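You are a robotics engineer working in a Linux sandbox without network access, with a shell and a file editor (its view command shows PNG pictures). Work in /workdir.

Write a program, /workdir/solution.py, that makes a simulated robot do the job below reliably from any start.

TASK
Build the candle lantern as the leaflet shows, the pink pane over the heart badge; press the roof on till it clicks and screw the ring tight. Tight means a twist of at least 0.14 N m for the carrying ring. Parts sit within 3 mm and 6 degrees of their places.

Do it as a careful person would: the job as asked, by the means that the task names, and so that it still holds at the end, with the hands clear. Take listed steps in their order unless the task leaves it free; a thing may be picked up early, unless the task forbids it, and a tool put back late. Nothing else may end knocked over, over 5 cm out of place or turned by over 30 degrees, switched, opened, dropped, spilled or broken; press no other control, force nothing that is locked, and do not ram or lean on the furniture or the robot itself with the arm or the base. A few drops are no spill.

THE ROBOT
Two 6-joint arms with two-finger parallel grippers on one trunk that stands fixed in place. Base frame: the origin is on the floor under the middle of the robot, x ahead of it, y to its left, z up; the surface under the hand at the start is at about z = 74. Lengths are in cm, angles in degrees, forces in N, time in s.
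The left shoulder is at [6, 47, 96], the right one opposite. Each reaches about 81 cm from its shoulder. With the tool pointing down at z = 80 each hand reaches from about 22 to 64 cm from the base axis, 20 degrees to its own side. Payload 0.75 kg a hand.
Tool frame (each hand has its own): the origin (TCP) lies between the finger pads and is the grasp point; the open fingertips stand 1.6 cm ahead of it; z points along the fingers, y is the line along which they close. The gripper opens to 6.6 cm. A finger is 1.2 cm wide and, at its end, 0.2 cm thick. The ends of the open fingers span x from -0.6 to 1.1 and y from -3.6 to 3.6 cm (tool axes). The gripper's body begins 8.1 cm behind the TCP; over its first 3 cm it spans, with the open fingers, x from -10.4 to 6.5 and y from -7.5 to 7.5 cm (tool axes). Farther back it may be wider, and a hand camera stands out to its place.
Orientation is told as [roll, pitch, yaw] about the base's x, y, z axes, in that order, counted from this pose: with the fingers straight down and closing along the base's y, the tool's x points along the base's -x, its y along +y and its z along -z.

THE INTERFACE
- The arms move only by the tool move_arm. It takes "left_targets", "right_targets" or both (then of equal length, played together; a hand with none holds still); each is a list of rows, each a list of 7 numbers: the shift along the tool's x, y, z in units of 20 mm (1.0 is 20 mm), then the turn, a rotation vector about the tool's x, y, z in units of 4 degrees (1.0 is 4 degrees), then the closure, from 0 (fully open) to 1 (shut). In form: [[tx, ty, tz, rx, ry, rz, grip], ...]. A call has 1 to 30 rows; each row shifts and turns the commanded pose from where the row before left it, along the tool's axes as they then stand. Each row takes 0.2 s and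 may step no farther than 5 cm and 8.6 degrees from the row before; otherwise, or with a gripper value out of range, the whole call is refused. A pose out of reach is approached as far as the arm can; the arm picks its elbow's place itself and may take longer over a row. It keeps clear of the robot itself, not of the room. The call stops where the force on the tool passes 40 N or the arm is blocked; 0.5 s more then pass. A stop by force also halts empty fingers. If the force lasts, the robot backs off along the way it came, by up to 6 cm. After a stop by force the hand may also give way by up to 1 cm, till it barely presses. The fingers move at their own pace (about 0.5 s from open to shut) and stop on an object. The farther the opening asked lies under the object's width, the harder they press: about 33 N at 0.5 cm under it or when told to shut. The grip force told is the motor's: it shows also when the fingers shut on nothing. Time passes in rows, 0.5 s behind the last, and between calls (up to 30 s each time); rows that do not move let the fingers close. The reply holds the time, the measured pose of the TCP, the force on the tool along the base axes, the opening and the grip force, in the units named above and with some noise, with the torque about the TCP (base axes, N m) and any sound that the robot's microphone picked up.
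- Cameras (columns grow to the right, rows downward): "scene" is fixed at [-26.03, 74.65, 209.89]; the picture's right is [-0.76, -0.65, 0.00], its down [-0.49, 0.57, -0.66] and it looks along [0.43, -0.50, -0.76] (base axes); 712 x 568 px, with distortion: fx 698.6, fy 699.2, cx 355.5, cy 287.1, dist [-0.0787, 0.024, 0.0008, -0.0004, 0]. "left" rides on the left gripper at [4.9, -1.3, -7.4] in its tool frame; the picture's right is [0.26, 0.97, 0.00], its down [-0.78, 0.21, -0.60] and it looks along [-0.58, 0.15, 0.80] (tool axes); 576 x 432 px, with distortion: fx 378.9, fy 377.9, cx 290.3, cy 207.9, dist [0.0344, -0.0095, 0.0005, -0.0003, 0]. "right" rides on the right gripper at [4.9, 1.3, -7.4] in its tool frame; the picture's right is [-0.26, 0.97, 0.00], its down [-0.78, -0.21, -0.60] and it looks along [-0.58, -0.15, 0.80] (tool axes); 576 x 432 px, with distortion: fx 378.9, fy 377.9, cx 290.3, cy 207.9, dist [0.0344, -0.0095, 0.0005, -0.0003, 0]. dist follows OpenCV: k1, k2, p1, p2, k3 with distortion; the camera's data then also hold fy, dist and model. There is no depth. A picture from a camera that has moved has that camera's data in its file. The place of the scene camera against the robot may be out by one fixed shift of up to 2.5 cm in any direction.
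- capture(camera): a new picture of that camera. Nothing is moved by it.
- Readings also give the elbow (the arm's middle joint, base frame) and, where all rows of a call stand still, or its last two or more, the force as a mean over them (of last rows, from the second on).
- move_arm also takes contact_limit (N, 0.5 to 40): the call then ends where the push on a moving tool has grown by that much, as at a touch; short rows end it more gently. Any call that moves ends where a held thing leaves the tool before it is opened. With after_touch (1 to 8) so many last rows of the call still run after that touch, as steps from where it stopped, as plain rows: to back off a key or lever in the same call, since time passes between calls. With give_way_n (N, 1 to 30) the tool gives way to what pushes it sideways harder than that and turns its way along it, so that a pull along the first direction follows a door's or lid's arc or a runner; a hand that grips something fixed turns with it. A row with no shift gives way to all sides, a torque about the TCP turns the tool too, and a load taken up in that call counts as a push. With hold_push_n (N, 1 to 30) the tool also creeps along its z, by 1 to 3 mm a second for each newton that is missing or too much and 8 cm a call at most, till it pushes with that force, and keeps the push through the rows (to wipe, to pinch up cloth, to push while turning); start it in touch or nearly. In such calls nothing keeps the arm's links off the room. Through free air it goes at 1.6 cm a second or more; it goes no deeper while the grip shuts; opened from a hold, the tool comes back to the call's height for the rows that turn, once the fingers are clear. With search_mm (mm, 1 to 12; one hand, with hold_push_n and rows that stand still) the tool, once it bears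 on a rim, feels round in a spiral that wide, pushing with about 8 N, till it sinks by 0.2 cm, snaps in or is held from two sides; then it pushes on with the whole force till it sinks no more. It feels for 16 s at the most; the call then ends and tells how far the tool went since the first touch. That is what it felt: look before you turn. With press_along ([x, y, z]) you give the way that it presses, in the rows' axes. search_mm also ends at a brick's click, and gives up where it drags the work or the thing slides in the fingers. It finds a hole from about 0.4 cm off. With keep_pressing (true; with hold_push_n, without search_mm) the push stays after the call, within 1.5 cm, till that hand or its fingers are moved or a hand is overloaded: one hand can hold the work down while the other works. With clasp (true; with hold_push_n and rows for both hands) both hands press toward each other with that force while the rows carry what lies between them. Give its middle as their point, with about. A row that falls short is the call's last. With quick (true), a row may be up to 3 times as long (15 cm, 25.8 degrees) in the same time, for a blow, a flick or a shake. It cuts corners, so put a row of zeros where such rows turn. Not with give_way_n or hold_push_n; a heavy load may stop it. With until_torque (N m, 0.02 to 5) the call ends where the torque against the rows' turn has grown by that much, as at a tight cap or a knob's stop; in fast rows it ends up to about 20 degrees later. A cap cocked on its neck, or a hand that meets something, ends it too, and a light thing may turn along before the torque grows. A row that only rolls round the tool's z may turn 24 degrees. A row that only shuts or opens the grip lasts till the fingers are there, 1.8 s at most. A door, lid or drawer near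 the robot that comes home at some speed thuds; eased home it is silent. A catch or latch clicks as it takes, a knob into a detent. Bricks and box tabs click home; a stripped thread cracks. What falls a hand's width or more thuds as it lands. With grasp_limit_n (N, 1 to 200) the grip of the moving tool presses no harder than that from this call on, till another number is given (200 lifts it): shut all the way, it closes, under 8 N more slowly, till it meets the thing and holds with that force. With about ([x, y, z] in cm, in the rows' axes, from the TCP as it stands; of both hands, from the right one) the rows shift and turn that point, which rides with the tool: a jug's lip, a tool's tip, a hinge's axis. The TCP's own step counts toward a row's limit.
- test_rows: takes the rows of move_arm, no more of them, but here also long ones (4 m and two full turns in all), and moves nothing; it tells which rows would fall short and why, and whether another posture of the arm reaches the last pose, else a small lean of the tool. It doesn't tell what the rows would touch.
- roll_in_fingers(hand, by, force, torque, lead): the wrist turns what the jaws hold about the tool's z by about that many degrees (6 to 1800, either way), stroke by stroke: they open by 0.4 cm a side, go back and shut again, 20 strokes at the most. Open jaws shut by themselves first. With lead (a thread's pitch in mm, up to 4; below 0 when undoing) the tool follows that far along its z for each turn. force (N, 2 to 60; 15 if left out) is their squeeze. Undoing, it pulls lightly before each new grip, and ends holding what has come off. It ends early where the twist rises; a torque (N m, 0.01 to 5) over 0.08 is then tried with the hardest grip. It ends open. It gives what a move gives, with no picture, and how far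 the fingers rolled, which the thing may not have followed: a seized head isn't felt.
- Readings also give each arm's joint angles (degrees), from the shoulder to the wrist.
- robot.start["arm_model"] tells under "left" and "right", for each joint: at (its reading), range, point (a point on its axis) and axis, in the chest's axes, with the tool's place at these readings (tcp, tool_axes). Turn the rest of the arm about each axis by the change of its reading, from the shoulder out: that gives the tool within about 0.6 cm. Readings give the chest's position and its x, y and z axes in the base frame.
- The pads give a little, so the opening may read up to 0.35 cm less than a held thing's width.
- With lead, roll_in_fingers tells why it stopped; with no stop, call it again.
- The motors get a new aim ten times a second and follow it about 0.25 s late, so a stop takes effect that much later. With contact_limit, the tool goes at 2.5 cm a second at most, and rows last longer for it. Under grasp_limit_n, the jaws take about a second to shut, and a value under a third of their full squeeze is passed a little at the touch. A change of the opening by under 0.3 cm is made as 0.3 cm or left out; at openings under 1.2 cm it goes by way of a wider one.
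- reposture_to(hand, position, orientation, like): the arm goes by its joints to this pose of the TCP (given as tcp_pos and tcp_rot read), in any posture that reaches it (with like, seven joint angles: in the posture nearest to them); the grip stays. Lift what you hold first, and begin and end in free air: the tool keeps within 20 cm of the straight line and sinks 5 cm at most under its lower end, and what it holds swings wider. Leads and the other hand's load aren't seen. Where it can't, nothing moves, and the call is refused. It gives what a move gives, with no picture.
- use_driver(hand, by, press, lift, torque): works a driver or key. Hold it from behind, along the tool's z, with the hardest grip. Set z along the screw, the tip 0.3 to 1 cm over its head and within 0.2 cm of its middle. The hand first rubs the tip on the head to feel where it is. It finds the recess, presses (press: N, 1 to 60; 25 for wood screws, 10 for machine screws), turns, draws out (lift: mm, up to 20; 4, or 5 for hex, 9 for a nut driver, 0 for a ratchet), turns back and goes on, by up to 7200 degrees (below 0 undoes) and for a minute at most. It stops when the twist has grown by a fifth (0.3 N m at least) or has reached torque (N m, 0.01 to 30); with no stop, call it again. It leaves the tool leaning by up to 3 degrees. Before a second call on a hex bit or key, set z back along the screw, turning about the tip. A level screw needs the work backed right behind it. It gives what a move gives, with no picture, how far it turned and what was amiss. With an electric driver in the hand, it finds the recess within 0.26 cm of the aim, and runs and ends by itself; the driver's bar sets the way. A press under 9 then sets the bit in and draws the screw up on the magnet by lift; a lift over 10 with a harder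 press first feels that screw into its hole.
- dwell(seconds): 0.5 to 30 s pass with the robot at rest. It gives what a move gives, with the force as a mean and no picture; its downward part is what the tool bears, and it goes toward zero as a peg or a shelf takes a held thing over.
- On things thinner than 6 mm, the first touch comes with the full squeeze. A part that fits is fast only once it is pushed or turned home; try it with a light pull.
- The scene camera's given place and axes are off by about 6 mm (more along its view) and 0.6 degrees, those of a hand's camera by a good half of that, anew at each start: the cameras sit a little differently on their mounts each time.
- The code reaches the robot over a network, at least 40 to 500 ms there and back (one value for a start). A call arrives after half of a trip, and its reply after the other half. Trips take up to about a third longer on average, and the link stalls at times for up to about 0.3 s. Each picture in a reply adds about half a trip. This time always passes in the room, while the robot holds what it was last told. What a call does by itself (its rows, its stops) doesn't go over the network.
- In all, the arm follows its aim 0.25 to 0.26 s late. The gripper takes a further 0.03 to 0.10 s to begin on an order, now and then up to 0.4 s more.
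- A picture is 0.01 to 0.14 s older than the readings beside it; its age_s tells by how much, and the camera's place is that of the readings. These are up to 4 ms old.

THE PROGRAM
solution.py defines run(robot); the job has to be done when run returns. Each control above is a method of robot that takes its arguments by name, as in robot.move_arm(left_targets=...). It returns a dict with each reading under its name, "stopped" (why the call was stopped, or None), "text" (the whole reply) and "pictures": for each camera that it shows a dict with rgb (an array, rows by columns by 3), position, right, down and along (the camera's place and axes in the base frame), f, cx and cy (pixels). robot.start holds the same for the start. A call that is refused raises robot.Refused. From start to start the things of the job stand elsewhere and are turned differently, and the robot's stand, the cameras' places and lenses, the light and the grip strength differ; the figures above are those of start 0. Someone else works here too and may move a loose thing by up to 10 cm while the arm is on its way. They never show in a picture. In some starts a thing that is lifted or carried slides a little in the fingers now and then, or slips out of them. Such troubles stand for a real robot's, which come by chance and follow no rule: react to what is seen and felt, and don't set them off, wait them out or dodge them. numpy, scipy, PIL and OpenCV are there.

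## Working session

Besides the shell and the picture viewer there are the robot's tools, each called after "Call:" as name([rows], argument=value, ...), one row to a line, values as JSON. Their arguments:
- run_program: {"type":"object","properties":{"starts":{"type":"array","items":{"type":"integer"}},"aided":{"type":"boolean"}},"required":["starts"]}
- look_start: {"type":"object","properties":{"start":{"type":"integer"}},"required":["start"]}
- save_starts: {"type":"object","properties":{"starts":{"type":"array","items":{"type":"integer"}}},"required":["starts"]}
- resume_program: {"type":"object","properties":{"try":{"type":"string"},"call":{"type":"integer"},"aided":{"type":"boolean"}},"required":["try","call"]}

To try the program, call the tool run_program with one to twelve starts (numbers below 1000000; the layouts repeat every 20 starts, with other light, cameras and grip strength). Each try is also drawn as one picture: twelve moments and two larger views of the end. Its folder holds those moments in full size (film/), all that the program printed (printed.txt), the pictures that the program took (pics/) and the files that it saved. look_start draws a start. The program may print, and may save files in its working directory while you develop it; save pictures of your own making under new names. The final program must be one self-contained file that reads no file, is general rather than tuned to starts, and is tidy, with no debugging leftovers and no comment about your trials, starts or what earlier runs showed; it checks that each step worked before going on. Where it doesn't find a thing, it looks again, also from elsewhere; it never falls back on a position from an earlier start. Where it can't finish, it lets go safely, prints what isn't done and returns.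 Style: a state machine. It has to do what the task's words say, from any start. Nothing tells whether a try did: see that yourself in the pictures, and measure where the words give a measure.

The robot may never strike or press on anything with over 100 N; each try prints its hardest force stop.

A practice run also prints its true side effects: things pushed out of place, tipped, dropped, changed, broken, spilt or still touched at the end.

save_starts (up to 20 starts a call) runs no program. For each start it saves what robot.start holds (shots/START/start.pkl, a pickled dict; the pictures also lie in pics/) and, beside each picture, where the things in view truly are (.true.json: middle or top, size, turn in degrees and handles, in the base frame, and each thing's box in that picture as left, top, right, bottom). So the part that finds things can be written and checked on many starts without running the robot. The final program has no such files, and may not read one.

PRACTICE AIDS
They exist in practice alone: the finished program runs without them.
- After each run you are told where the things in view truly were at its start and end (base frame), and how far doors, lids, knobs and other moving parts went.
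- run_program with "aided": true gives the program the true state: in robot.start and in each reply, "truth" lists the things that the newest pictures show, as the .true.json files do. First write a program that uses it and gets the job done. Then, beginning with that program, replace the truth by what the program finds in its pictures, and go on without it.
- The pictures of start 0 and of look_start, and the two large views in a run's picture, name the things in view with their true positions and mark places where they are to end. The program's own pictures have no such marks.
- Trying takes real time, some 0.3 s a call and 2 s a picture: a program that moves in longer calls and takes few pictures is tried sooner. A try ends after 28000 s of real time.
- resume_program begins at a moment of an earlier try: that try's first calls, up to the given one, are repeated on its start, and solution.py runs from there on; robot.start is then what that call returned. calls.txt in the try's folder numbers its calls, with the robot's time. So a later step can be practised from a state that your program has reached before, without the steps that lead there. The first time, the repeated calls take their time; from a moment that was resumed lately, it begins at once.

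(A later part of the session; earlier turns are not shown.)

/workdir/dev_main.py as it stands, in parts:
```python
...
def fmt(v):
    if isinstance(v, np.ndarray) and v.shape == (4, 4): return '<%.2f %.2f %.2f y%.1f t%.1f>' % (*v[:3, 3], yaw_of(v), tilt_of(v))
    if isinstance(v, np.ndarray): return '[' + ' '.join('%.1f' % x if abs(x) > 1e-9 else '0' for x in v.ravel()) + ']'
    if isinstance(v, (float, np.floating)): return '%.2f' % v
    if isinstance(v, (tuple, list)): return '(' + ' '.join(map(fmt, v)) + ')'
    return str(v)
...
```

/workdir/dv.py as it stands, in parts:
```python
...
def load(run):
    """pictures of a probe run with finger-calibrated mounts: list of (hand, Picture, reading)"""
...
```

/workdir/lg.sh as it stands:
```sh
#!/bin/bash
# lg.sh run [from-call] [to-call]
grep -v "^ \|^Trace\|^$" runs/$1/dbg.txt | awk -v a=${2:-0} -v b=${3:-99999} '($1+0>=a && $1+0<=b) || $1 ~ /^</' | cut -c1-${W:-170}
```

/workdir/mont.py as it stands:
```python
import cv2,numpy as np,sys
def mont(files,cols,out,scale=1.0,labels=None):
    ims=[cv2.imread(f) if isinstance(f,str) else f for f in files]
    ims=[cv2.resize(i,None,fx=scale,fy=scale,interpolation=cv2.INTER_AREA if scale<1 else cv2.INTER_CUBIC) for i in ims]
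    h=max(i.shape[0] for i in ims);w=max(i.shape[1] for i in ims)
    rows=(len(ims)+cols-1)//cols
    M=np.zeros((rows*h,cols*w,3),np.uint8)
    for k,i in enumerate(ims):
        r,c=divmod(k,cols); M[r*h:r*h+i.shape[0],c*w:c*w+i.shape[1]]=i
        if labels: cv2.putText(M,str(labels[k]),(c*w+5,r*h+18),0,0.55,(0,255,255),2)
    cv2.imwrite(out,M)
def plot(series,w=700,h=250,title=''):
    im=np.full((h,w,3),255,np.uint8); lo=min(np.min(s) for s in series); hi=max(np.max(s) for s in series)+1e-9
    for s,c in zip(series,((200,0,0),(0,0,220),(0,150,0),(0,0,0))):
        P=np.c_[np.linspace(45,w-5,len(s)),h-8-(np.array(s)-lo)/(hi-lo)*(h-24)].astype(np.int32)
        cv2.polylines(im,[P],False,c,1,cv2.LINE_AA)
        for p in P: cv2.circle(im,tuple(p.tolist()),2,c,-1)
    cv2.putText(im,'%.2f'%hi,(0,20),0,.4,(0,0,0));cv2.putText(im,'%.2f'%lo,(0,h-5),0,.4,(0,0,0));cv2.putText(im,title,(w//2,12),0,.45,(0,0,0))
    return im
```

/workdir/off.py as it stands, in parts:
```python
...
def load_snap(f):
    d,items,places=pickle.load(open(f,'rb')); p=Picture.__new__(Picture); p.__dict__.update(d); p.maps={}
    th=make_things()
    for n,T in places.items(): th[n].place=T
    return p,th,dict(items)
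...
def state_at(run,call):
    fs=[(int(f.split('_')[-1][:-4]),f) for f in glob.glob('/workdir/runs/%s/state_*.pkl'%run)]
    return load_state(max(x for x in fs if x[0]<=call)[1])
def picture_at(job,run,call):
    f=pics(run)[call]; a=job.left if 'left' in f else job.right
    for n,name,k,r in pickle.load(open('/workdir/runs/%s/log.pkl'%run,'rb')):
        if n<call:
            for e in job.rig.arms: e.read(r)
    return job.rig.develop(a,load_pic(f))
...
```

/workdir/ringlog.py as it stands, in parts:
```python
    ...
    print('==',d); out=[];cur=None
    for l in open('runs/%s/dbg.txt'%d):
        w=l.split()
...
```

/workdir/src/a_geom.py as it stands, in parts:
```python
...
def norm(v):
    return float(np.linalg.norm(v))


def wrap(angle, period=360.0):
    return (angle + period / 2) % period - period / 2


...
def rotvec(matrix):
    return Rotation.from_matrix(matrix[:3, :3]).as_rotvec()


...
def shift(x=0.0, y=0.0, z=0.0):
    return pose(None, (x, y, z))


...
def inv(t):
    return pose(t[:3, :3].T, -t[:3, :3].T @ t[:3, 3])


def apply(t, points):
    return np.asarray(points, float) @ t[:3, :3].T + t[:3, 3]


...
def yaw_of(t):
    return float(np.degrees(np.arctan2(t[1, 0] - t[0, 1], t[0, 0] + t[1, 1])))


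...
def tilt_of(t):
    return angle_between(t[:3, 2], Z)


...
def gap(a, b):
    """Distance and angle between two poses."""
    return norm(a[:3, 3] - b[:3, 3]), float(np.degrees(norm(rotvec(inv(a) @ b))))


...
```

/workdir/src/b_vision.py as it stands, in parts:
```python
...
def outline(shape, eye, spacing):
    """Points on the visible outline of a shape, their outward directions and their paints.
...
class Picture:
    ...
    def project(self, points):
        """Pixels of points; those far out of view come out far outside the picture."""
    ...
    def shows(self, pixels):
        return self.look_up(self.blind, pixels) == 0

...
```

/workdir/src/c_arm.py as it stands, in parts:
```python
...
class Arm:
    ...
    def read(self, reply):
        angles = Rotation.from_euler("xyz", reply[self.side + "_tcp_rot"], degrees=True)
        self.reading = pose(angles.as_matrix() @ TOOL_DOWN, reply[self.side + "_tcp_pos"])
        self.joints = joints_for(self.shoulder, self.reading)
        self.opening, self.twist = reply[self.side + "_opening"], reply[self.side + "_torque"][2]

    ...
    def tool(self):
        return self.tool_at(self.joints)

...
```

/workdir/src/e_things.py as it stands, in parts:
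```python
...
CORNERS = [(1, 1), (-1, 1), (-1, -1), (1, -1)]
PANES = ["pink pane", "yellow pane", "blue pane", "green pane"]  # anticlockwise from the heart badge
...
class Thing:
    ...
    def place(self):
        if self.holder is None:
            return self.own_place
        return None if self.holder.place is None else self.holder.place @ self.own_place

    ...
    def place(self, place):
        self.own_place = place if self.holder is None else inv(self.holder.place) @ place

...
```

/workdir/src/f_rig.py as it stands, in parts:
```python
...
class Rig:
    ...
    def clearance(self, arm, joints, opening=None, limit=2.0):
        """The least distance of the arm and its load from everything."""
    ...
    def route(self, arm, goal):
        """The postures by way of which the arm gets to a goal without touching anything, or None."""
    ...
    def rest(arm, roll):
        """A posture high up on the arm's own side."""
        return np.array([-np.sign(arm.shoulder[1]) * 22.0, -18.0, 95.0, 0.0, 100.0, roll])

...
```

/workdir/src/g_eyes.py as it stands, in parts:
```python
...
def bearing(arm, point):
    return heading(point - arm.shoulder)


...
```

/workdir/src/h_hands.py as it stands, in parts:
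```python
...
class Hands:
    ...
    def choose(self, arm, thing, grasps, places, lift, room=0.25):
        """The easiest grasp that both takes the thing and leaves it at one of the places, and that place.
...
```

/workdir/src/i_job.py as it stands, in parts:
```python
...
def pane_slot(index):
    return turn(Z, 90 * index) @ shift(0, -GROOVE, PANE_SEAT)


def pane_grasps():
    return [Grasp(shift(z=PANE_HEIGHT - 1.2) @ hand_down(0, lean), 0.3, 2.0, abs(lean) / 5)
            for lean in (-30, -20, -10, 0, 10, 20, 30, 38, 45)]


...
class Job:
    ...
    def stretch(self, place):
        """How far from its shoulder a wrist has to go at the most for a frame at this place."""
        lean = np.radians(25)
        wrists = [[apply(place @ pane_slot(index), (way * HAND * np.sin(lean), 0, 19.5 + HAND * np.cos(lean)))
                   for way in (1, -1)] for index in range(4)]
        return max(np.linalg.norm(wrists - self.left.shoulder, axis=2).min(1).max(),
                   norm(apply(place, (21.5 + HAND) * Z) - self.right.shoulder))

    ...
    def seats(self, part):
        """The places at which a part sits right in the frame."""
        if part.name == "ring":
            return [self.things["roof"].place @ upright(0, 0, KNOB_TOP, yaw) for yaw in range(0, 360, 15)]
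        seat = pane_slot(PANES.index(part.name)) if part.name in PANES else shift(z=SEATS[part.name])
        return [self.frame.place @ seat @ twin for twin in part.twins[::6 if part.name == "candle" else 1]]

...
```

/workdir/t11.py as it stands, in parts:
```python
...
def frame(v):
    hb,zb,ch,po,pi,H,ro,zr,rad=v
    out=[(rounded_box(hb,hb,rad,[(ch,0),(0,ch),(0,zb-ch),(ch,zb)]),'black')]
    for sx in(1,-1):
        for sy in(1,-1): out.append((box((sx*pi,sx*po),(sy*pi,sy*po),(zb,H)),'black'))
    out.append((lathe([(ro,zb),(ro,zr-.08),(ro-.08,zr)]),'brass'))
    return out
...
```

View /workdir/v/a.png

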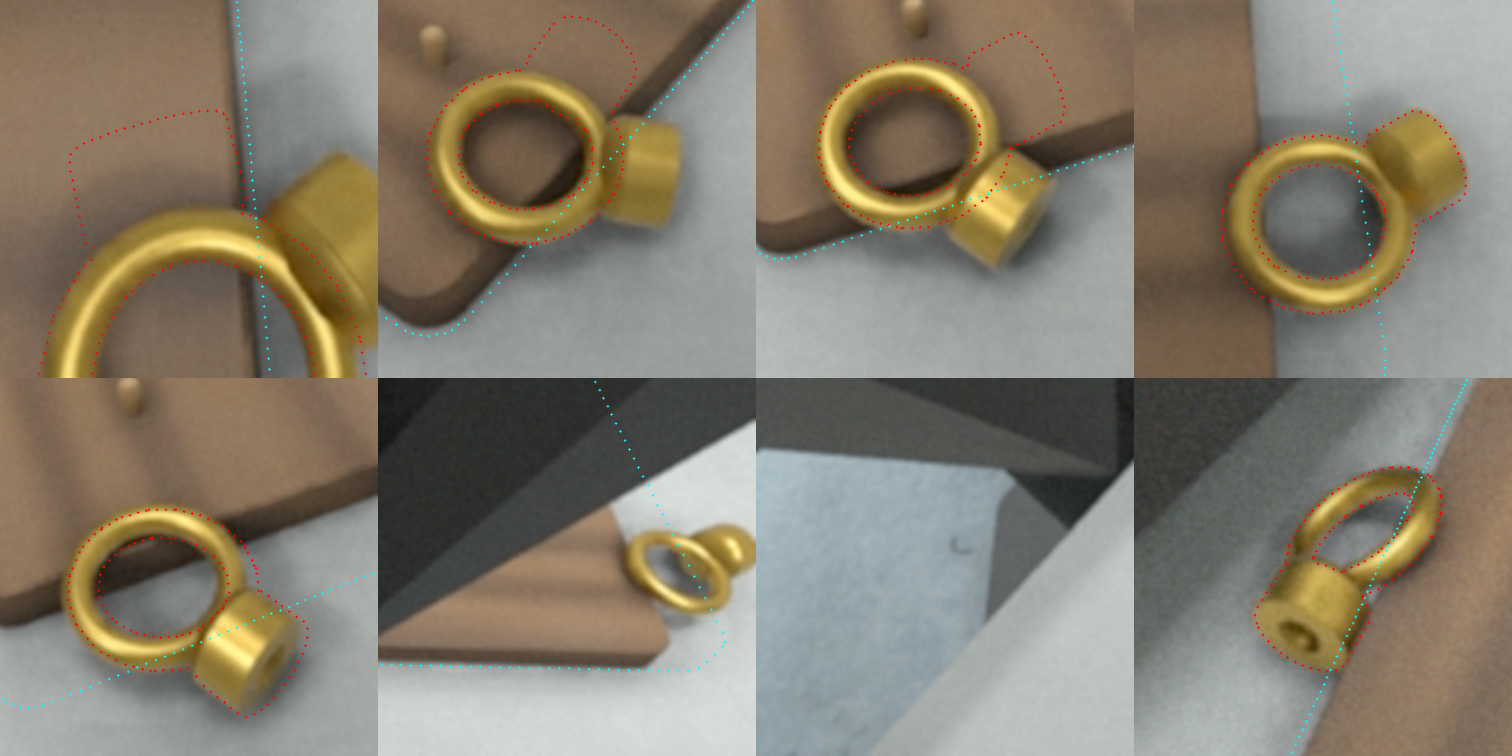

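```bash
cd /workdir && for s in 25 27 32; do echo == $s; grep -B32 -A0 "SETBACK the .* pane does not" runs/022_start$s/dbg.txt | grep -v "sight\|gauge " | cut -c1-110 | sed 's/^[0-9]* [0-9]*s //' | tr '\n' ';' | sed 's/hover/h/g;s/sunk/s/g' | cut -c1-1500; echo; done; echo; echo ALL; for s in 22 23 24 28 29 30 31; do awk '/STATE fit_pane/{p=1} /STATE check/{p=0} p&&/sunk/{printf "%s%s%s ",$4,$5,$6} END{print ""}' runs/022_start$s/dbg.txt; done
```

```text
== 25
s [-2.9 -1.3 0.0];h [-0.7 1.1 2.1];s [-1.8 -2.6 -0.9];h [0.1 -1.0 1.4];s [-2.1 -0.1 -1.9];h [-0.3 -0.0 2.6];s [-1.3 -2.7 -1.6];gauged [1.4 4.7 2.7 3.6 -0.9 0.1] [0.6 0.5 0.7 0.4 0.5 0.4];h [-0.5 -0.1 4.0];s [-2.4 -2.2 1.1];h [-0.5 -0.4 3.6];s [-2.5 -2.8 1.3];h [-0.1 -0.6 3.6];s [-3.6 0.7 -0.3];h [-0.4 -0.2 3.8];s [-1.3 -1.7 -1.0];gauged [0.8 3.7 2.5 2.7 -0.5 0.2] [0.6 0.5 0.8 0.4 0.5 0.4];h [-0.1 0.3 2.1];s [-2.8 -1.4 1.9];h [0.7 0.8 3.8];s [-4.2 -3.3 2.4];h [-0.2 -0.4 2.9];s [-4.4 -2.6 2.6];h [0.1 -0.9 3.2];s [-3.7 -2.5 2.5];gauged [1.0 0.4 1.1 0.7 -0.8 0.9] [0.6 0.5 0.7 0.5 0.5 0.4];SETBACK the yellow pane does not go into its place;

== 27
s [-1.3 -2.2 2.5];h [0.2 -0.5 2.5];s [-3.6 -1.6 0.5];h [0.6 0.7 3.1];s [-5.1 -0.6 -1.1];h [0.0 -0.0 1.1];s [-3.2 -0.6 -2.0];gauged [2.5 10.4 1.4 6.9 -0.9 -0.2] [0.7 0.8 1.1 0.6 0.6 0.5];h [-0.1 -0.1 2.3];s [-5.3 -0.2 -0.2];h [0.8 1.5 1.5];s [-4.3 -0.7 -2.3];h [-0.1 -1.3 2.1];s [-2.0 -2.0 -1.8];h [-0.1 0.1 3.0];s [-2.4 -1.9 -2.1];gauged [2.1 9.9 2.7 7.6 -1.7 -0.5] [0.7 0.8 1.1 0.6 0.6 0.5];h [0.5 0.1 2.8];s [-3.5 -2.4 2.2];h [-0.7 0.1 3.9];s [-3.4 -2.7 2.5];h [-0.3 -0.2 3.0];s [-2.9 -2.5 2.3];h [1.2 0.3 3.3];s [-4.5 -3.2 2.5];gauged [1.4 0.1 0.6 0.3 0.1 0.2] [0.7 0.8 1.0 0.6 0.6 0.5];SETBACK the green pane does not go into its place;

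== 32
s [-2.8 -0.6 -2.0];h [-0.3 -0.2 3.7];s [-2.2 -1.7 -2.7];h [-0.1 -0.3 2.8];s [-3.2 0.0 -3.6];h [-0.6 0.0 3.4];s [-3.1 -1.0 -4.4];gauged [3.7 8.1 2.2 6.1 -2.0 -0.2] [0.6 0.6 0.8 0.5 0.5 0.5];h [-0.1 -0.8 3.6];s [-2.8 -1.8 -1.8];h [-0.4 0.6 2.9];s [-0.4 -0.6 -3.8];h [0.0 -0.0 2.8];s [-0.8 0.3 -4.0];h [-0.5 -0.2 1.9];s [-0.8 0.2 -3.6];gauged [1.4 0.1 1.8 -0.0 -0.2 0.1] [0.5 0.7 0.8 0.5 0.4 0.3];h [0.1 0.7 2.9];s [-2.9 -1.5 -1.7];h [-0.1 -0.6 2.7];s [-3.2 -1.7 -1.7];h [-0.2 -0.0 3.3];s [-2.2 -1.5 -1.6];h [0.6 -0.1 3.0];s [-2.4 -1.4 -1.6];gauged [-0.0 -0.8 2.0 -0.2 -0.1 -0.0] [0.5 0.7 0.8 0.5 0.4 0.3];SETBACK the blue pane does not go into its place;--;s [-1.8 -3.5 -1.3];h [0.4 -0.1 2.8];s [-0.4 -1.0 -3.2];h [-0.1 -0.4 2.6];s [-3.5 -1.5 -1.2];h [0.5 0.3 1.1];s [-0.3 -1.2 -3.7];gauged [0.6 0.1 1.7 0.3 -0.2 -0.1] [0.6 0.7 0.8 0.5 0.4 0.4];h [0.3 -0.1 2.1];s [0.6 -1.4 -3.8];h [-0.7 1.0 3.3];s [-0.1 -1.6 -3.8];h [0.3 0.8 3.1];s [-2.7 -1.8 -1.7];h [-0.1 -0.4 3.1];s [-3.3 -1.6 -1.6];gauged [-0.3 0.2 1.5 0.1 -0.1 -0.0] [0.6 0.7 0.8 0.5 0.4 0.4];h [0.6 -0.2 3.5];s [-3.1 -0.7 -1.5];h [-0.6 0.1 2.6];s [0.4 -1.3 -3.5];h [-0.1 -0.3 2.3];s [-2.7 -0.6 -1.6];h [0.3 -1.1 1.4];s [-3.8 -2.2 -1.6];gauged [-0.7 -0.5 1.2 -0.2 0.0 0.1] [0.6 0.7 0.8 0.5 0.4 0.4];SETBACK the blue pane does not go into its place;


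ALL
[-2.7-1.9-0.4] [-2.6-3.5-0.2] [-2.7-2.9-0.4] [-0.90.5-6.0] [2.74.1-1.2] [-0.51.7-1.9] [-1.11.6-2.4] [-0.21.0-3.0] [0.2-1.1-6.4] [-1.50.3-6.9] [-0.6-1.4-6.0] 
[0.1-0.6-7.3] [-0.40.7-7.7] [-2.03.4-0.2] [-2.03.1-0.1] [-0.7-1.4-6.8] [-2.6-2.4-0.3] [-1.8-2.4-0.4] [-2.4-2.9-0.3] [-1.2-0.1-5.9] 
[0.5-1.0-8.3] [-0.20.3-8.2] [-0.7-0.4-7.2] [-0.30.4-6.8] 
[-0.01.60.4] [-0.33.20.1] [-0.22.60.2] [0.5-0.2-10.6] [0.21.1-7.7] [-0.1-0.0-6.2] [-0.31.0-6.5] 
[-0.30.1-7.2] [0.80.6-8.3] [0.0-0.5-6.7] [-2.3-1.3-0.8] [-2.5-1.5-2.2] [-2.3-1.5-3.5] [-1.9-1.2-4.1] [0.4-0.6-7.2] 
[-0.30.1-4.9] [-1.0-3.6-1.6] [-2.0-3.2-1.7] [-0.00.8-7.1] [0.70.7-8.0] [0.6-0.1-7.6] 
[0.4-0.2-7.0] [-0.7-0.9-6.8] [0.00.2-7.7] [-0.40.2-8.1] 
```

```bash
cd /workdir && W=150 ./lg.sh 022_start22 275 330 | grep -v "gauge " | head -24; echo; grep -B22 "out of the right arm" runs/022_start31/dbg.txt | cut -c1-130; grep -h "inspect ring\|last look ring" runs/022_start*/dbg.txt | grep -v None | sed 's/.*\(inspect\|last\).*(\(0\.[0-9]\).*/\1 \2/' | sort | uniq -c | tr '\n' ';'
```

```text
287 647s gauged [0.4 -1.0 1.2 0.1 -0.2 0.9] [0.7 0.6 0.8 0.5 0.5 0.6]
289 650s hover [-0.1 -0.6 2.0]
290 652s sunk [-0.6 -1.4 -6.0]
292 658s seated -0.09
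295 668s == STATE check_part
295 668s sits green pane right False
297 673s sits green pane left False
297 673s SITS green pane False
297 673s == STATE fetch_part
301 681s inspect roof 2 (0.84 355 <46.40 -38.25 75.25 y58.3 t8.8>)
301 681s chosen roof 0.18 <46.61 -39.00 80.29 y107.8 t171.2> <28.75 -1.07 90.15 y0.0 t180.0> 3.00
304 685s last look roof (0.78 179 [-1.1 -1.0 -0.2 -0.3 0.0 0.1])
307 691s closed 2.89 3.00 [0.1 0.4 1.6 0.1 -0.2 0.0]
308 693s == STATE fit_roof
318 714s gauged [-1.3 -1.7 -0.8 0.8 0.2 0.8] [0.6 0.6 0.7 0.4 0.3 0.5]
323 723s hover [-0.9 -0.3 2.2]
324 725s sunk [0.4 -0.8 -6.4]
325 727s push 14.00 (-2.10 -2.30 8.50) [0.0 -0.0 -0.0]
326 728s push 21.00 (-0.10 1.80 17.80) [0.0 -0.0 -0.1]
327 730s push 26.00 (2.50 3.80 22.60) [0.0 -0.1 -0.1]
328 732s REPLY move_arm None {'heard': 'snap'}
328 732s push 30.00 (2.30 3.60 25.20) [0.0 -0.1 -0.2]

744 1471s stroke 179.42 0.11 3.15 [3.7 -2.5 -2.2]
746 1473s == STATE screw_ring
749 1480s regrasp -37.62 0.46
751 1487s stroke 179.54 0.11 0.46 [-1.2 2.1 -0.7]
755 1497s regrasp -38.21 0.19
757 1505s stroke 179.52 0.08 0.19 [0.3 -0.4 -0.3]
763 1518s regrasp -38.62 0.15
765 1526s stroke 179.37 0.11 0.15 [3.2 -4.3 -0.8]
771 1539s regrasp -38.87 0.15
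773 1547s stroke 179.28 0.12 0.15 [0.1 -2.4 -1.0]
779 1560s regrasp -39.87 0.19
781 1568s stroke 179.35 0.11 0.15 [-0.1 -0.9 -0.7]
786 1580s regrasp -40.06 0.15
788 1587s stroke 179.35 0.06 0.15 [0.0 -1.8 -0.8]
792 1598s regrasp -40.52 0.15
794 1606s stroke 179.36 0.20 0.15 [-0.2 -1.8 -0.8]
799 1618s regrasp -41.13 0.15
801 1621s REPLY move_arm stopped in row 6 (right hand): the torque grew by the amount asked; the commanded pose is now the measure
801 1621s stroke 27.25 -0.17 0.19 [3.8 -3.4 -0.5]
803 1623s tighten 0.06 -0.07 0.15
804 1624s tighten 0.36 0.53 0.19
805 1624s tighten 0.64 1.28 0.19
808 1628s SETBACK a move is out of the right arm's reach
      6 inspect 0.4;     57 inspect 0.5;    136 inspect 0.6;     14 inspect 0.7;      1 inspect 0.8;      2 last 0.3;      7 last 0.4;     18 last 0.5;     62 last 0.6;     94 last 0.7;     28 last 0.8;      2 last 0.9;
```

```bash
cd /workdir && grep -n "gauge\|chosen blue\|SETBACK" runs/022_start32/dbg.txt | awk -F'[: ]' '$2>185 && $2<420' | cut -d: -f2- | cut -c1-170 | sed -n 1,22p; cat >> off.py <<'E'
def ov2(p,items,c,r=70,s=3,dots=True):
    im=cv2.resize(p.raw[...,::-1],None,fx=s,fy=s,interpolation=cv2.INTER_CUBIC); im=np.clip((im/255.)**.65*265,0,255).astype(np.uint8)
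    for k,(th,T) in enumerate(items):
        if T is None or not dots: continue
        P,O,_=outline(th.shape,apply(inv(T),p.eye),3/380)
        for u in p.project(apply(T,P)):
            if np.abs(u).max()<3000: cv2.circle(im,tuple(np.round((u+.5)*s-.5).astype(int).tolist()),1,((0,0,255),(255,255,0))[k%2],-1)
    u=np.clip(p.project(c),r,np.array([576,432])-r).astype(int)
    return im[(u[1]-r)*s:(u[1]+r)*s,(u[0]-r)*s:(u[0]+r)*s][::-1,::-1]
E
ls runs/022_start32/*gauge.pkl | tr '\n' ' ' | sed 's/runs.022_start32.//g'
```

```text
203 472s gauge right 161 0.95 [-0.6 -0.5 -0.0 -0.0 -0.0 0.0] (130 0.99 [4.1 8.4 2.1 6.3 -2.2 -0.3])
203 472s gauge right 161 0.94 [-0.0 -0.2 0.1 -0.1 -0.0 0.1] (73 0.84 [1.4 -0.4 -0.0 -0.0 -0.4 -0.0])
203 472s gauged [3.7 8.1 2.2 6.1 -2.0 -0.2] [0.6 0.6 0.8 0.5 0.5 0.5]
225 512s gauge right 162 0.96 [-0.2 -0.6 0.3 -0.1 -0.0 0.1] (148 0.99 [1.8 0.3 1.4 -0.1 -0.2 0.0])
225 512s gauge right 159 0.92 [0.4 -0.3 0.2 -0.1 -0.0 0.1] (94 0.87 [1.5 0.7 1.4 -1.1 -0.1 0.3])
225 512s gauged [1.4 0.1 1.8 -0.0 -0.2 0.1] [0.5 0.7 0.8 0.5 0.4 0.3]
248 553s gauge right 158 0.96 [-0.3 -0.6 0.0 -0.1 -0.0 0.1] (150 0.99 [0.8 -0.4 1.3 -0.3 0.0 0.1])
248 553s gauge right 164 0.96 [0.2 -0.1 0.2 -0.1 -0.0 0.1] (106 0.99 [0.2 0.7 1.0 -0.7 0.0 0.1])
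248 553s gauged [-0.0 -0.8 2.0 -0.2 -0.1 -0.0] [0.5 0.7 0.8 0.5 0.4 0.3]
248 553s SETBACK the blue pane does not go into its place
263 595s gauge right 152 0.94 [-0.4 -0.3 0.4 -0.1 -0.0 0.1] (145 0.99 [1.6 -0.6 0.5 -0.3 0.1 0.1])
263 595s gauge right 157 0.93 [-0.2 -0.3 0.4 -0.0 -0.0 0.2] (103 0.98 [1.5 -0.3 0.6 -0.8 0.1 0.3])
263 595s gauged [1.4 -0.6 0.7 -0.3 0.0 0.1] [0.5 0.7 0.9 0.6 0.4 0.3]
283 632s gauge right 160 0.95 [-0.5 -0.7 0.3 -0.1 -0.1 0.1] (151 1.00 [1.0 0.3 1.3 0.3 -0.1 0.0])
283 632s gauge right 120 0.78 [-0.4 0.5 0.0 -0.1 0.0 0.1] (62 0.58 [0.5 1.1 1.3 -0.1 -0.3 0.2])
283 632s gauged [0.6 0.1 1.7 0.3 -0.2 -0.1] [0.6 0.7 0.8 0.5 0.4 0.4]
310 679s gauge right 161 0.96 [-0.2 -0.8 0.3 -0.1 -0.0 -0.1] (149 0.99 [0.0 0.4 1.1 -0.0 0.1 0.1])
310 679s gauge right 136 0.88 [-0.2 0.8 -0.2 -0.0 0.1 -0.1] (64 0.57 [-0.3 1.2 1.4 -0.2 -0.1 -0.1])
310 679s gauged [-0.3 0.2 1.5 0.1 -0.1 -0.0] [0.6 0.7 0.8 0.5 0.4 0.4]
335 724s gauge right 159 0.97 [-0.5 -0.6 0.3 -0.1 -0.0 -0.1] (152 1.00 [0.2 -0.1 0.5 -0.2 0.2 0.1])
335 724s gauge right 137 0.79 [0.1 0.1 0.3 -0.1 -0.1 -0.1] (105 0.98 [-0.7 0.5 0.6 -0.8 0.2 0.2])
335 724s gauged [-0.7 -0.5 1.2 -0.2 0.0 0.1] [0.6 0.7 0.8 0.5 0.4 0.4]
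s085a_gauge.pkl s085b_gauge.pkl s085c_gauge.pkl s117a_gauge.pkl s117b_gauge.pkl s148a_gauge.pkl s148b_gauge.pkl s179a_gauge.pkl s179b_gauge.pkl s203a_gauge.pkl s203b_gauge.pkl s225a_gauge.pkl s225b_gauge.pkl s248a_gauge.pkl s248b_gauge.pkl s263a_gauge.pkl s263b_gauge.pkl s283a_gauge.pkl s283b_gauge.pkl s310a_gauge.pkl s310b_gauge.pkl s335a_gauge.pkl s335b_gauge.pkl s350a_gauge.pkl s350b_gauge.pkl s390a_gauge.pkl s390b_gauge.pkl s430a_gauge.pkl s430b_gauge.pkl s430c_gauge.pkl s485a_gauge.pkl s485b_gauge.pkl s485c_gauge.pkl s568a_gauge.pkl s568b_gauge.pkl 
```

```bash
cd /workdir && W=130 ./lg.sh 022_start32 335 360 | grep -v "sight" | head; cat > p3.py <<'E'
from off import *
ims=[]
for f in ('s225a','s225b','s310a'):
    p,th,it=load_snap('runs/022_start32/%s_gauge.pkl'%f)
    T=it['blue pane']
    for dots in (True,False): ims.append(ov2(p,[(th[n],T_) for n,T_ in it.items()],apply(T,-.5*Z),r=64,s=4,dots=dots))
mont(ims[::2]+ims[1::2],3,'v/a.png',1)
E
python p3.py
```

```text
335 724s gauge right 159 0.97 [-0.5 -0.6 0.3 -0.1 -0.0 -0.1] (152 1.00 [0.2 -0.1 0.5 -0.2 0.2 0.1])
335 724s gauge right 137 0.79 [0.1 0.1 0.3 -0.1 -0.1 -0.1] (105 0.98 [-0.7 0.5 0.6 -0.8 0.2 0.2])
335 724s gauged [-0.7 -0.5 1.2 -0.2 0.0 0.1] [0.6 0.7 0.8 0.5 0.4 0.4]
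335 724s SETBACK the blue pane does not go into its place
335 724s == STATE recover
337 733s == STATE check_frame
344 750s == STATE fit_pane
350 766s gauge right 151 0.94 [-0.6 -0.5 0.0 -0.1 0.0 0.1] (145 0.95 [1.5 0.1 0.1 -0.1 0.1 0.0])
350 766s gauge right 153 0.84 [-0.1 -0.2 0.3 -0.1 -0.0 0.1] (118 0.98 [0.9 1.4 0.4 -0.5 0.0 0.3])
350 766s gauged [0.8 -0.1 0.7 -0.1 0.1 0.1] [0.5 0.6 0.8 0.5 0.4 0.4]
```

View /workdir/v/a.png

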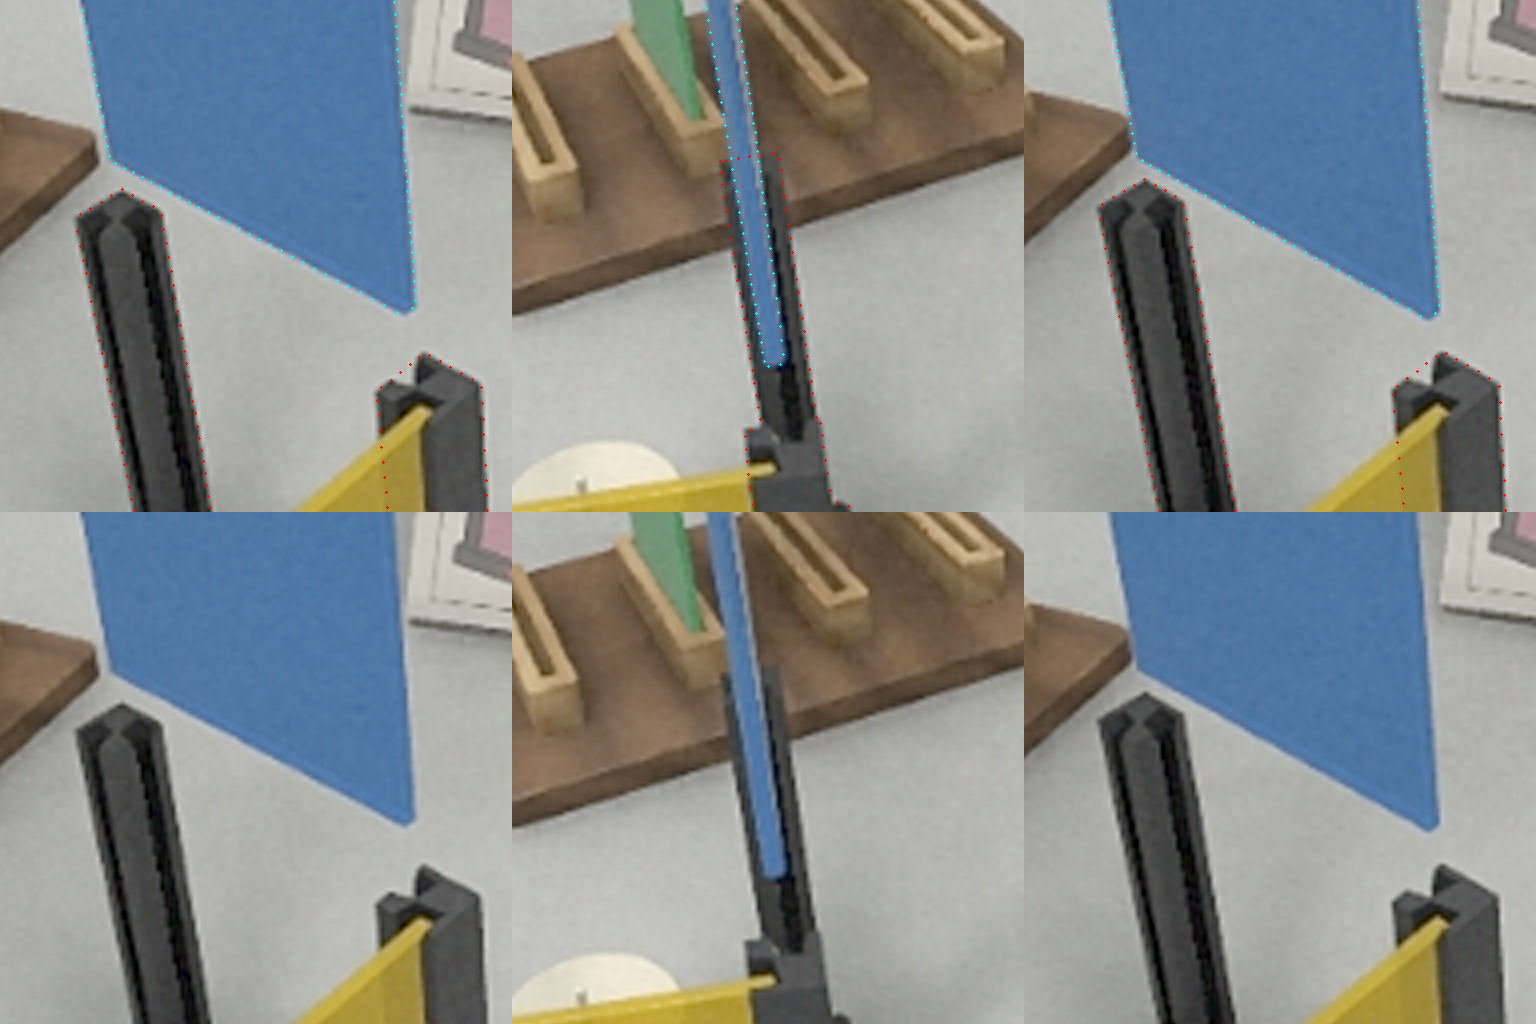

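```bash
cd /workdir && cat > p3.py <<'E'
from off import *
def trace(run,c0,c1,statecall):
    job=state_at(run,statecall); a=job.left; pane=a.load; seat=min(job.seats(pane),key=lambda s:gap(s,pane.place)[1])
    print(run,pane.name,'lean',fmt(a.tool),a.joints.round(0))
    return job,a,seat
L=pickle.load(open('runs/022_start32/log.pkl','rb'))
job,a,seat=trace('022_start32',0,0,344)
dbg=[l.split() for l in open('runs/022_start32/dbg.txt')]
tags={int(w[0]):w[2] for w in dbg if w[2] in('hover','sunk')}
for n,name,k,r in L:
    if (283<n<335 or 350<n<362) and 'left_targets' in k and n in tags:
        a.read(r); T=inv(shift(z=10.2)@seat)@a.tool@a.hold
        print(n,tags[n][0],'A',fmt(apply(T,(-3.65,0,0))*10+(36.5,0,0)),'B',fmt(apply(T,(3.65,0,0))*10-(36.5,0,0)),'rot',fmt(np.degrees(rotvec(T))),'F',fmt(np.array(r['left_contact_force'])@seat[:3,:3]))
E
python p3.py
```

```text
022_start32 blue pane lean <29.78 38.01 113.28 y51.4 t177.7> [-21. -19.  96.  -1. 100.   1.]
285 h A [73.4 0.2 2.8] B [-72.6 -0.3 2.9] rot [-0.1 0.1 -179.6] F [0.5 0.8 0.1]
286 s A [73.2 1.5 -2.7] B [-72.8 1.0 -3.2] rot [0.6 0.6 -179.6] F [-2.7 -2.1 1.0]
291 h A [74.4 -0.9 4.4] B [-71.6 -1.4 3.8] rot [0.7 -0.4 -179.6] F [2.2 1.9 0]
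292 s A [73.8 1.8 -2.9] B [-72.2 1.1 -3.2] rot [0.4 0.5 -179.5] F [-0.3 1.9 4.1]
297 h A [73.5 -0.9 3.8] B [-72.5 -1.1 3.9] rot [-0.1 0.1 -179.8] F [-1.8 -1.2 -0.9]
298 s A [76.5 2.0 -0.3] B [-69.5 1.2 -1.5] rot [1.4 0.7 -179.3] F [-1.3 -0.9 0.2]
302 h A [73.9 0.4 4.0] B [-72.1 -0.1 3.9] rot [0.1 0.3 -179.6] F [0.0 0.5 -1.1]
303 s A [77.0 1.8 -0.2] B [-68.9 1.0 -1.4] rot [1.4 0.7 -179.4] F [2.8 2.9 2.5]
314 h A [73.0 0.3 4.2] B [-73.0 -0.2 4.4] rot [-0.3 -0.0 -179.6] F [2.7 2.3 -0.3]
315 s A [76.7 0.8 -0.2] B [-69.3 0.3 -1.2] rot [1.2 0.5 -179.6] F [-1.0 -0.5 -0.1]
317 h A [74.2 -0.0 3.6] B [-71.8 -0.3 3.3] rot [0.4 -0.0 -179.8] F [1.6 1.4 0.3]
318 s A [73.2 1.4 -2.5] B [-72.8 1.0 -3.0] rot [0.6 0.2 -179.7] F [-3.0 -1.9 1.0]
321 h A [73.7 0.3 3.1] B [-72.3 0.1 3.0] rot [0.1 0.1 -179.8] F [0.3 0.7 -0.8]
322 s A [76.3 0.5 -0.3] B [-69.7 0.4 -1.3] rot [1.2 0.2 -179.9] F [1.9 1.4 3.3]
327 h A [73.3 1.3 2.3] B [-72.7 0.7 2.2] rot [0.2 0.2 -179.5] F [2.1 3.5 -1.3]
328 s A [77.4 2.2 -0.2] B [-68.6 2.0 -1.4] rot [1.5 0.6 -179.8] F [2.2 3.0 2.9]
355 h A [72.6 -0.1 3.7] B [-73.4 -0.2 3.6] rot [0.1 -0.2 -179.9] F [-3.4 -4.0 -2.7]
356 s A [75.5 5.5 0.2] B [-70.5 5.0 -0.6] rot [1.0 1.3 -179.6] F [2.7 5.8 5.8]
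359 h A [72.3 0.4 2.9] B [-73.7 0.4 3.1] rot [0.3 0.1 179.9] F [-2.2 -3.7 -1.9]
360 s A [76.0 3.9 0.2] B [-70.0 3.4 -0.9] rot [1.4 0.9 -179.6] F [1.8 2.0 3.1]
```

```bash
cd /workdir && cat > p3.py <<'E'
from off import *
c=[]
for f in glob.glob('runs/022_start*/s*_take.pkl')+glob.glob('runs/022_start*/s0*c_gauge.pkl')+glob.glob('runs/022_start*/s1[0-3]*c_gauge.pkl'):
    p,th,it=load_snap(f); F=it.get('frame')
    if F is None: continue
    for x,y in CORNERS:
        P=apply(F,(3.9*x,3.9*y,11.6)); u=p.project(P+0.6*np.array([X,-X,Y,-Y,-Z]))
        if p.shows(u).all(): c.append((norm(P-p.eye),f,P))
c.sort(key=lambda t:t[0]); ims=[]
for d,f,P in c[:6]:
    p,th,it=load_snap(f); print(round(d,1),f); im=ov2(p,[],P,r=42,s=5); ims.append(np.clip(im*1.7,0,255).astype(np.uint8))
mont(ims,3,'v/a.png',1)
E
python p3.py
```

```text
9.3 runs/022_start32/s041a_take.pkl
9.4 runs/022_start28/s041a_take.pkl
9.8 runs/022_start25/s041a_take.pkl
10.0 runs/022_start30/s041a_take.pkl
10.0 runs/022_start21/s041a_take.pkl
10.1 runs/022_start29/s083a_take.pkl
```

View /workdir/v/a.png

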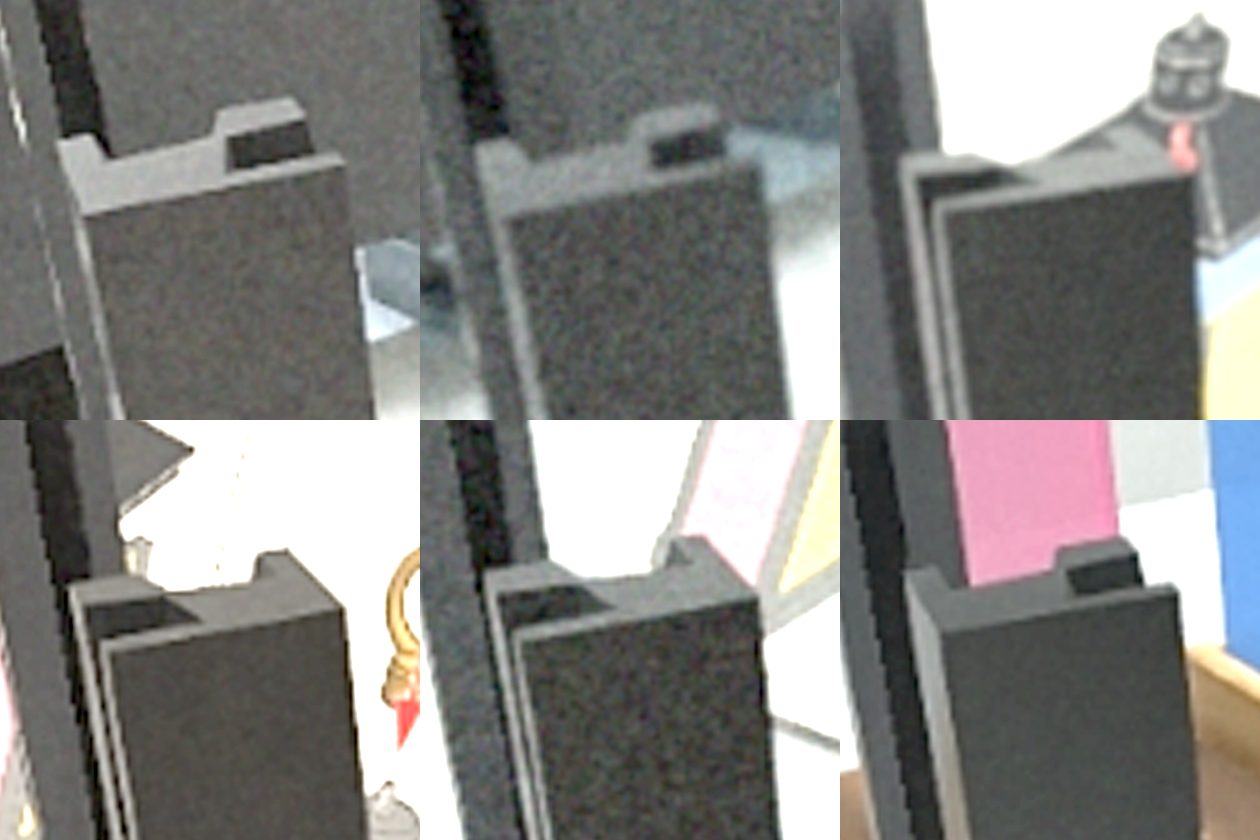

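```bash
cd /workdir && cat > p3.py <<'E'
from off import *
for s in (22,23,24,25,27,28,29,30,31,32):
    run='022_start%d'%s; L={n:r for n,_,k,r in pickle.load(open('runs/%s/log.pkl'%run,'rb'))}
    ev=[l for l in open('runs/%s/dbg.txt'%run) if l[0].isdigit()]
    inp=False
    for l in ev:
        w=l.split(); n=int(w[0])
        if 'STATE fit_pane' in l:
            job=state_at(run,n); a=job.left; pane=a.load; inp=True; g=0; out=[]
        elif 'STATE' in l and inp:
            inp=False
            if len(out)>1 or 1: print(s,pane.name[:2],'rad%4.0f'%wrap(bearing(a,S[:3,3])-yaw_of(S)),'ln%3.0f'%(180-tilt_of(tool)),*out[:5])
        elif inp and 'gauged' in l: g+=1
        elif inp and g==1 and w[2] in('hover','sunk'):
            v=np.array(re.search(r'\[(.*)\]',l)[1].split(),float); a.read(L[n]); tool=a.tool
            S=job.frame.place@pane_slot(PANES.index(pane.name)); sg=np.sign((a.tool@a.hold)[:3,0]@S[:3,0]); v[:2]*=sg
            if w[2]=='hover': h=v
            else: out.append('(%.1f %.1f>%.1f %.1f %s)'%(h[0],h[1],v[0],v[1],'OK' if v[2]<-4.4 else '%.0f'%v[2]))
E
python p3.py
```

```text
22 pi rad-140 ln 20 (0.1 0.4>-2.7 -1.9 -0) (0.5 -0.1>-2.6 -3.5 -0) (-0.2 0.4>-2.7 -2.9 -0) (-1.0 -0.4>-0.9 0.5 OK)
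22 ye rad 129 ln  1 (-0.3 0.5>2.7 4.1 -1) (-0.7 0.1>-0.5 1.7 -2) (-0.2 0.5>-1.1 1.6 -2) (-0.1 -0.2>-0.2 1.0 -3)
22 bl rad  33 ln  0 (-0.1 -0.1>-1.5 0.3 OK)
22 gr rad -56 ln 20 (0.1 0.6>0.6 1.4 OK)
23 pi rad 128 ln  0 (-0.2 -0.2>0.1 -0.6 OK)
23 ye rad  32 ln  2 (-0.6 1.6>-0.4 0.7 OK)
23 bl rad -57 ln 18 (-0.4 -0.3>2.0 -3.4 -0) (0.1 -0.5>2.0 -3.1 -0) (1.4 0.7>0.7 1.4 OK)
23 gr rad-141 ln 20 (0.4 0.2>-2.6 -2.4 -0) (0.5 -0.7>-1.8 -2.4 -0) (-0.3 -0.8>-2.4 -2.9 -0) (0.7 0.0>-1.2 -0.1 OK)
24 pi rad 141 ln  9 (0.3 -0.1>0.5 -1.0 OK)
24 ye rad  45 ln  2 (1.1 -0.9>-0.2 0.3 OK)
24 bl rad -45 ln 30 (0.5 -0.4>0.7 0.4 OK)
24 gr rad-130 ln 29 (0.2 -0.9>-0.3 0.4 OK)
25 pi rad -43 ln 18 (-0.7 -0.0>0.6 0.9 OK)
25 ye rad-127 ln 30 (-0.7 -0.9>-2.9 -1.3 0) (-0.7 1.1>-1.8 -2.6 -1) (0.1 -1.0>-2.1 -0.1 -2) (-0.3 -0.0>-1.3 -2.7 -2)
25 ye rad-127 ln 39 (-0.2 0.1>-3.5 -3.6 1) (0.1 -0.4>-2.6 -3.0 1) (0.7 -0.1>-2.9 -2.5 1) (-0.5 -0.4>-3.1 -2.9 1)
25 bl rad 144 ln  0 (-1.2 0.9>-0.1 0.3 OK)
25 gr rad  47 ln  0 (0.3 -0.0>-0.7 0.3 OK)
27 pi rad -49 ln 24 (-0.5 0.4>0.0 -0.6 OK)
27 ye rad-134 ln 31 (-0.3 0.0>-1.3 -1.9 -2) (-0.3 -0.0>-1.1 -1.6 -2) (0.2 -0.7>-2.9 -1.4 -4) (-0.5 -0.4>-0.9 -1.6 OK)
27 bl rad 136 ln  0 (0.2 -0.0>-0.9 -0.6 -0) (0.4 0.4>-0.1 -0.5 OK)
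27 gr rad  40 ln  1 (0.1 0.8>1.3 2.2 2) (-0.2 0.5>3.6 1.6 0) (-0.6 -0.7>5.1 0.6 -1) (-0.0 0.0>3.2 0.6 -2)
27 gr rad  39 ln 14 (0.0 0.0>-0.2 0.9 OK)
28 pi rad -48 ln 10 (-0.1 -1.1>0.0 -1.6 0) (-1.3 -0.1>0.3 -3.2 0) (0.4 -0.5>0.2 -2.6 0) (-0.3 -0.4>-0.5 0.2 OK)
28 ye rad-132 ln 11 (-0.9 0.1>0.2 1.1 OK)
28 bl rad 139 ln  0 (-0.1 1.5>-0.1 -0.0 OK)
28 gr rad  42 ln  0 (-1.0 -0.1>-0.3 1.0 OK)
29 pi rad -48 ln 25 (0.2 -1.4>0.3 -0.1 OK)
29 ye rad-133 ln 25 (-0.1 0.1>0.8 0.6 OK)
29 bl rad 137 ln 20 (0.2 -0.2>0.0 -0.5 OK)
29 gr rad  41 ln 11 (0.4 0.5>2.3 1.3 -1) (-0.3 -0.4>2.5 1.5 -2) (-0.6 -0.0>2.3 1.5 -4) (-0.3 -0.4>1.9 1.2 -4)
30 pi rad -46 ln 31 (0.4 0.4>0.3 -0.1 OK)
30 ye rad-130 ln 30 (-0.6 -0.2>-1.0 -3.6 -2) (-0.3 0.2>-2.0 -3.2 -2) (0.3 -0.6>-0.0 0.8 OK)
30 bl rad 140 ln 39 (-0.3 0.4>-0.7 -0.7 OK)
30 gr rad  44 ln  9 (-0.4 -0.4>-0.6 0.1 OK)
31 pi rad -70 ln 26 (0.2 -0.6>-0.4 0.2 OK)
31 ye rad-154 ln 10 (1.0 0.7>0.7 0.9 OK)
31 bl rad 114 ln  0 (0.4 -0.1>0.0 0.2 OK)
31 gr rad  18 ln  0 (-0.1 -0.1>-0.4 0.2 OK)
32 pi rad  39 ln  1 (0.4 0.3>-0.6 0.3 OK)
32 ye rad -51 ln 20 (-1.4 1.9>0.2 1.5 OK)
32 bl rad-135 ln 21 (2.9 0.7>-2.8 -0.6 -2) (-0.3 -0.2>-2.2 -1.7 -3) (-0.1 -0.3>-3.2 0.0 -4) (-0.6 0.0>-3.1 -1.0 -4)
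32 bl rad-135 ln 27 (0.2 0.6>-1.8 -3.5 -1) (0.4 -0.1>-0.4 -1.0 -3) (-0.1 -0.4>-3.5 -1.5 -1) (0.5 0.3>-0.3 -1.2 -4)
32 bl rad-135 ln 27 (0.4 0.7>-2.6 -4.8 -1) (0.7 0.1>-3.0 -3.2 -1) (0.3 -0.4>-0.3 -0.0 OK)
32 gr rad 135 ln  1 (-0.5 -0.2>-2.3 1.9 -1) (0.3 -1.3>-0.6 0.7 OK)
```

```bash
cd /workdir && cat > p3.py <<'E'
from off import *
import collections
res=collections.defaultdict(list)
for s in (21,22,23,24,25,27,28,29,30,31,32):
    run='022_start%d'%s; L={n:r for n,_,k,r in pickle.load(open('runs/%s/log.pkl'%run,'rb'))}
    ev=[l for l in open('runs/%s/dbg.txt'%run) if l[0].isdigit()]
    for l in ev:
        w=l.split(); n=int(w[0])
        if 'STATE fit_' in l and n-1 in L:
            job=state_at(run,n); a=job.left if job.left.load else job.right
            d=L[n][a.side+'_tcp_pos'][2]-L[n-1][a.side+'_tcp_pos'][2]
            res[w[-1]].append(round(10*(3.5-d),1))
for k,v in res.items(): print(k,sorted(v))
job=state_at('022_start22',320); L=pickle.load(open('runs/022_start22/log.pkl','rb'))
print([l[:60] for l in open('runs/022_start22/dbg.txt') if 'SETBACK' in l][:1])
for n,_,k,r in L:
    if n<=331:
        for a in job.rig.arms: a.read(r)
a=job.right; roof=a.load; a.load=None; roof.place=job.seats(roof)[0]
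print(fmt(a.tool),a.joints.round(),job.left.joints.round(),job.rig.clearance(a,a.joints),job.rig.clearance(a,job.rig.rest(a,0.)),job.rig.route(a,job.rig.rest(a,0.)))
print('left park',job.rig.route(job.left,job.rig.rest(job.left,0.)))
job=state_at('022_start38',200)
print({n:fmt(t.place) for n,t in job.things.items() if n in('frame','pane board','roof board','roof')},job.stretch(job.frame.place))
for n in PANES:
    p=job.things[n]
    print(n,[ (a.side,bool(job.hands.choose(a,p,pane_grasps(),job.seats(p),11.2)[0])) for a in job.rig.arms])
E
python p3.py; grep "move" runs/022_start38/dbg.txt
```

```text
fit_candle [-0.8, 0.5, 0.7, 1.1, 1.3, 1.5, 1.6, 2.0, 2.1, 2.1, 4.1]
fit_pane [-1.4, -1.3, -0.7, -0.7, -0.5, -0.3, -0.2, -0.1, 0.0, 0.4, 0.4, 0.5, 0.5, 0.6, 0.7, 0.8, 1.0, 1.0, 1.0, 1.1, 1.1, 1.1, 1.3, 1.5, 1.5, 1.6, 1.6, 1.7, 1.8, 1.8, 2.0, 2.2, 2.2, 2.4, 2.6, 2.6, 2.9, 3.0, 3.1, 3.2, 3.4, 4.0, 8.3]
fit_roof [0.6, 1.3, 2.1, 2.8, 3.4, 4.7, 5.1, 5.4, 5.7, 6.1]
fit_ring [1.1, 1.5, 2.4, 2.9]
['331 737s SETBACK the right arm finds no free way\n']
<28.89 -0.82 95.14 y68.0 t179.0> [ 64.  35.  60.  -2.  87. -64.] [-49. -10. 116. -18.  55.  43.] 1.0435357828011895 2.0 None
left park [array([-22., -18.,  95.,   0., 100.,   0.])]
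{'frame': '<28.68 -10.22 74.00 y-2.9 t0.0>', 'roof': '<38.87 -34.07 75.20 y67.7 t2.5>', 'pane board': '<36.04 5.55 73.91 y97.7 t0.5>', 'roof board': '<40.88 -31.77 73.98 y92.1 t0.4>'} 64.79647137201428
pink pane [('left', False), ('right', True)]
yellow pane [('left', True), ('right', True)]
blue pane [('left', True), ('right', True)]
green pane [('left', True), ('right', True)]
41 114s move right <43.03 -11.00 74.00 y13.9 t0.0> <28.00 -10.00 74.00 y-1.1 t0.0> 64.72
```

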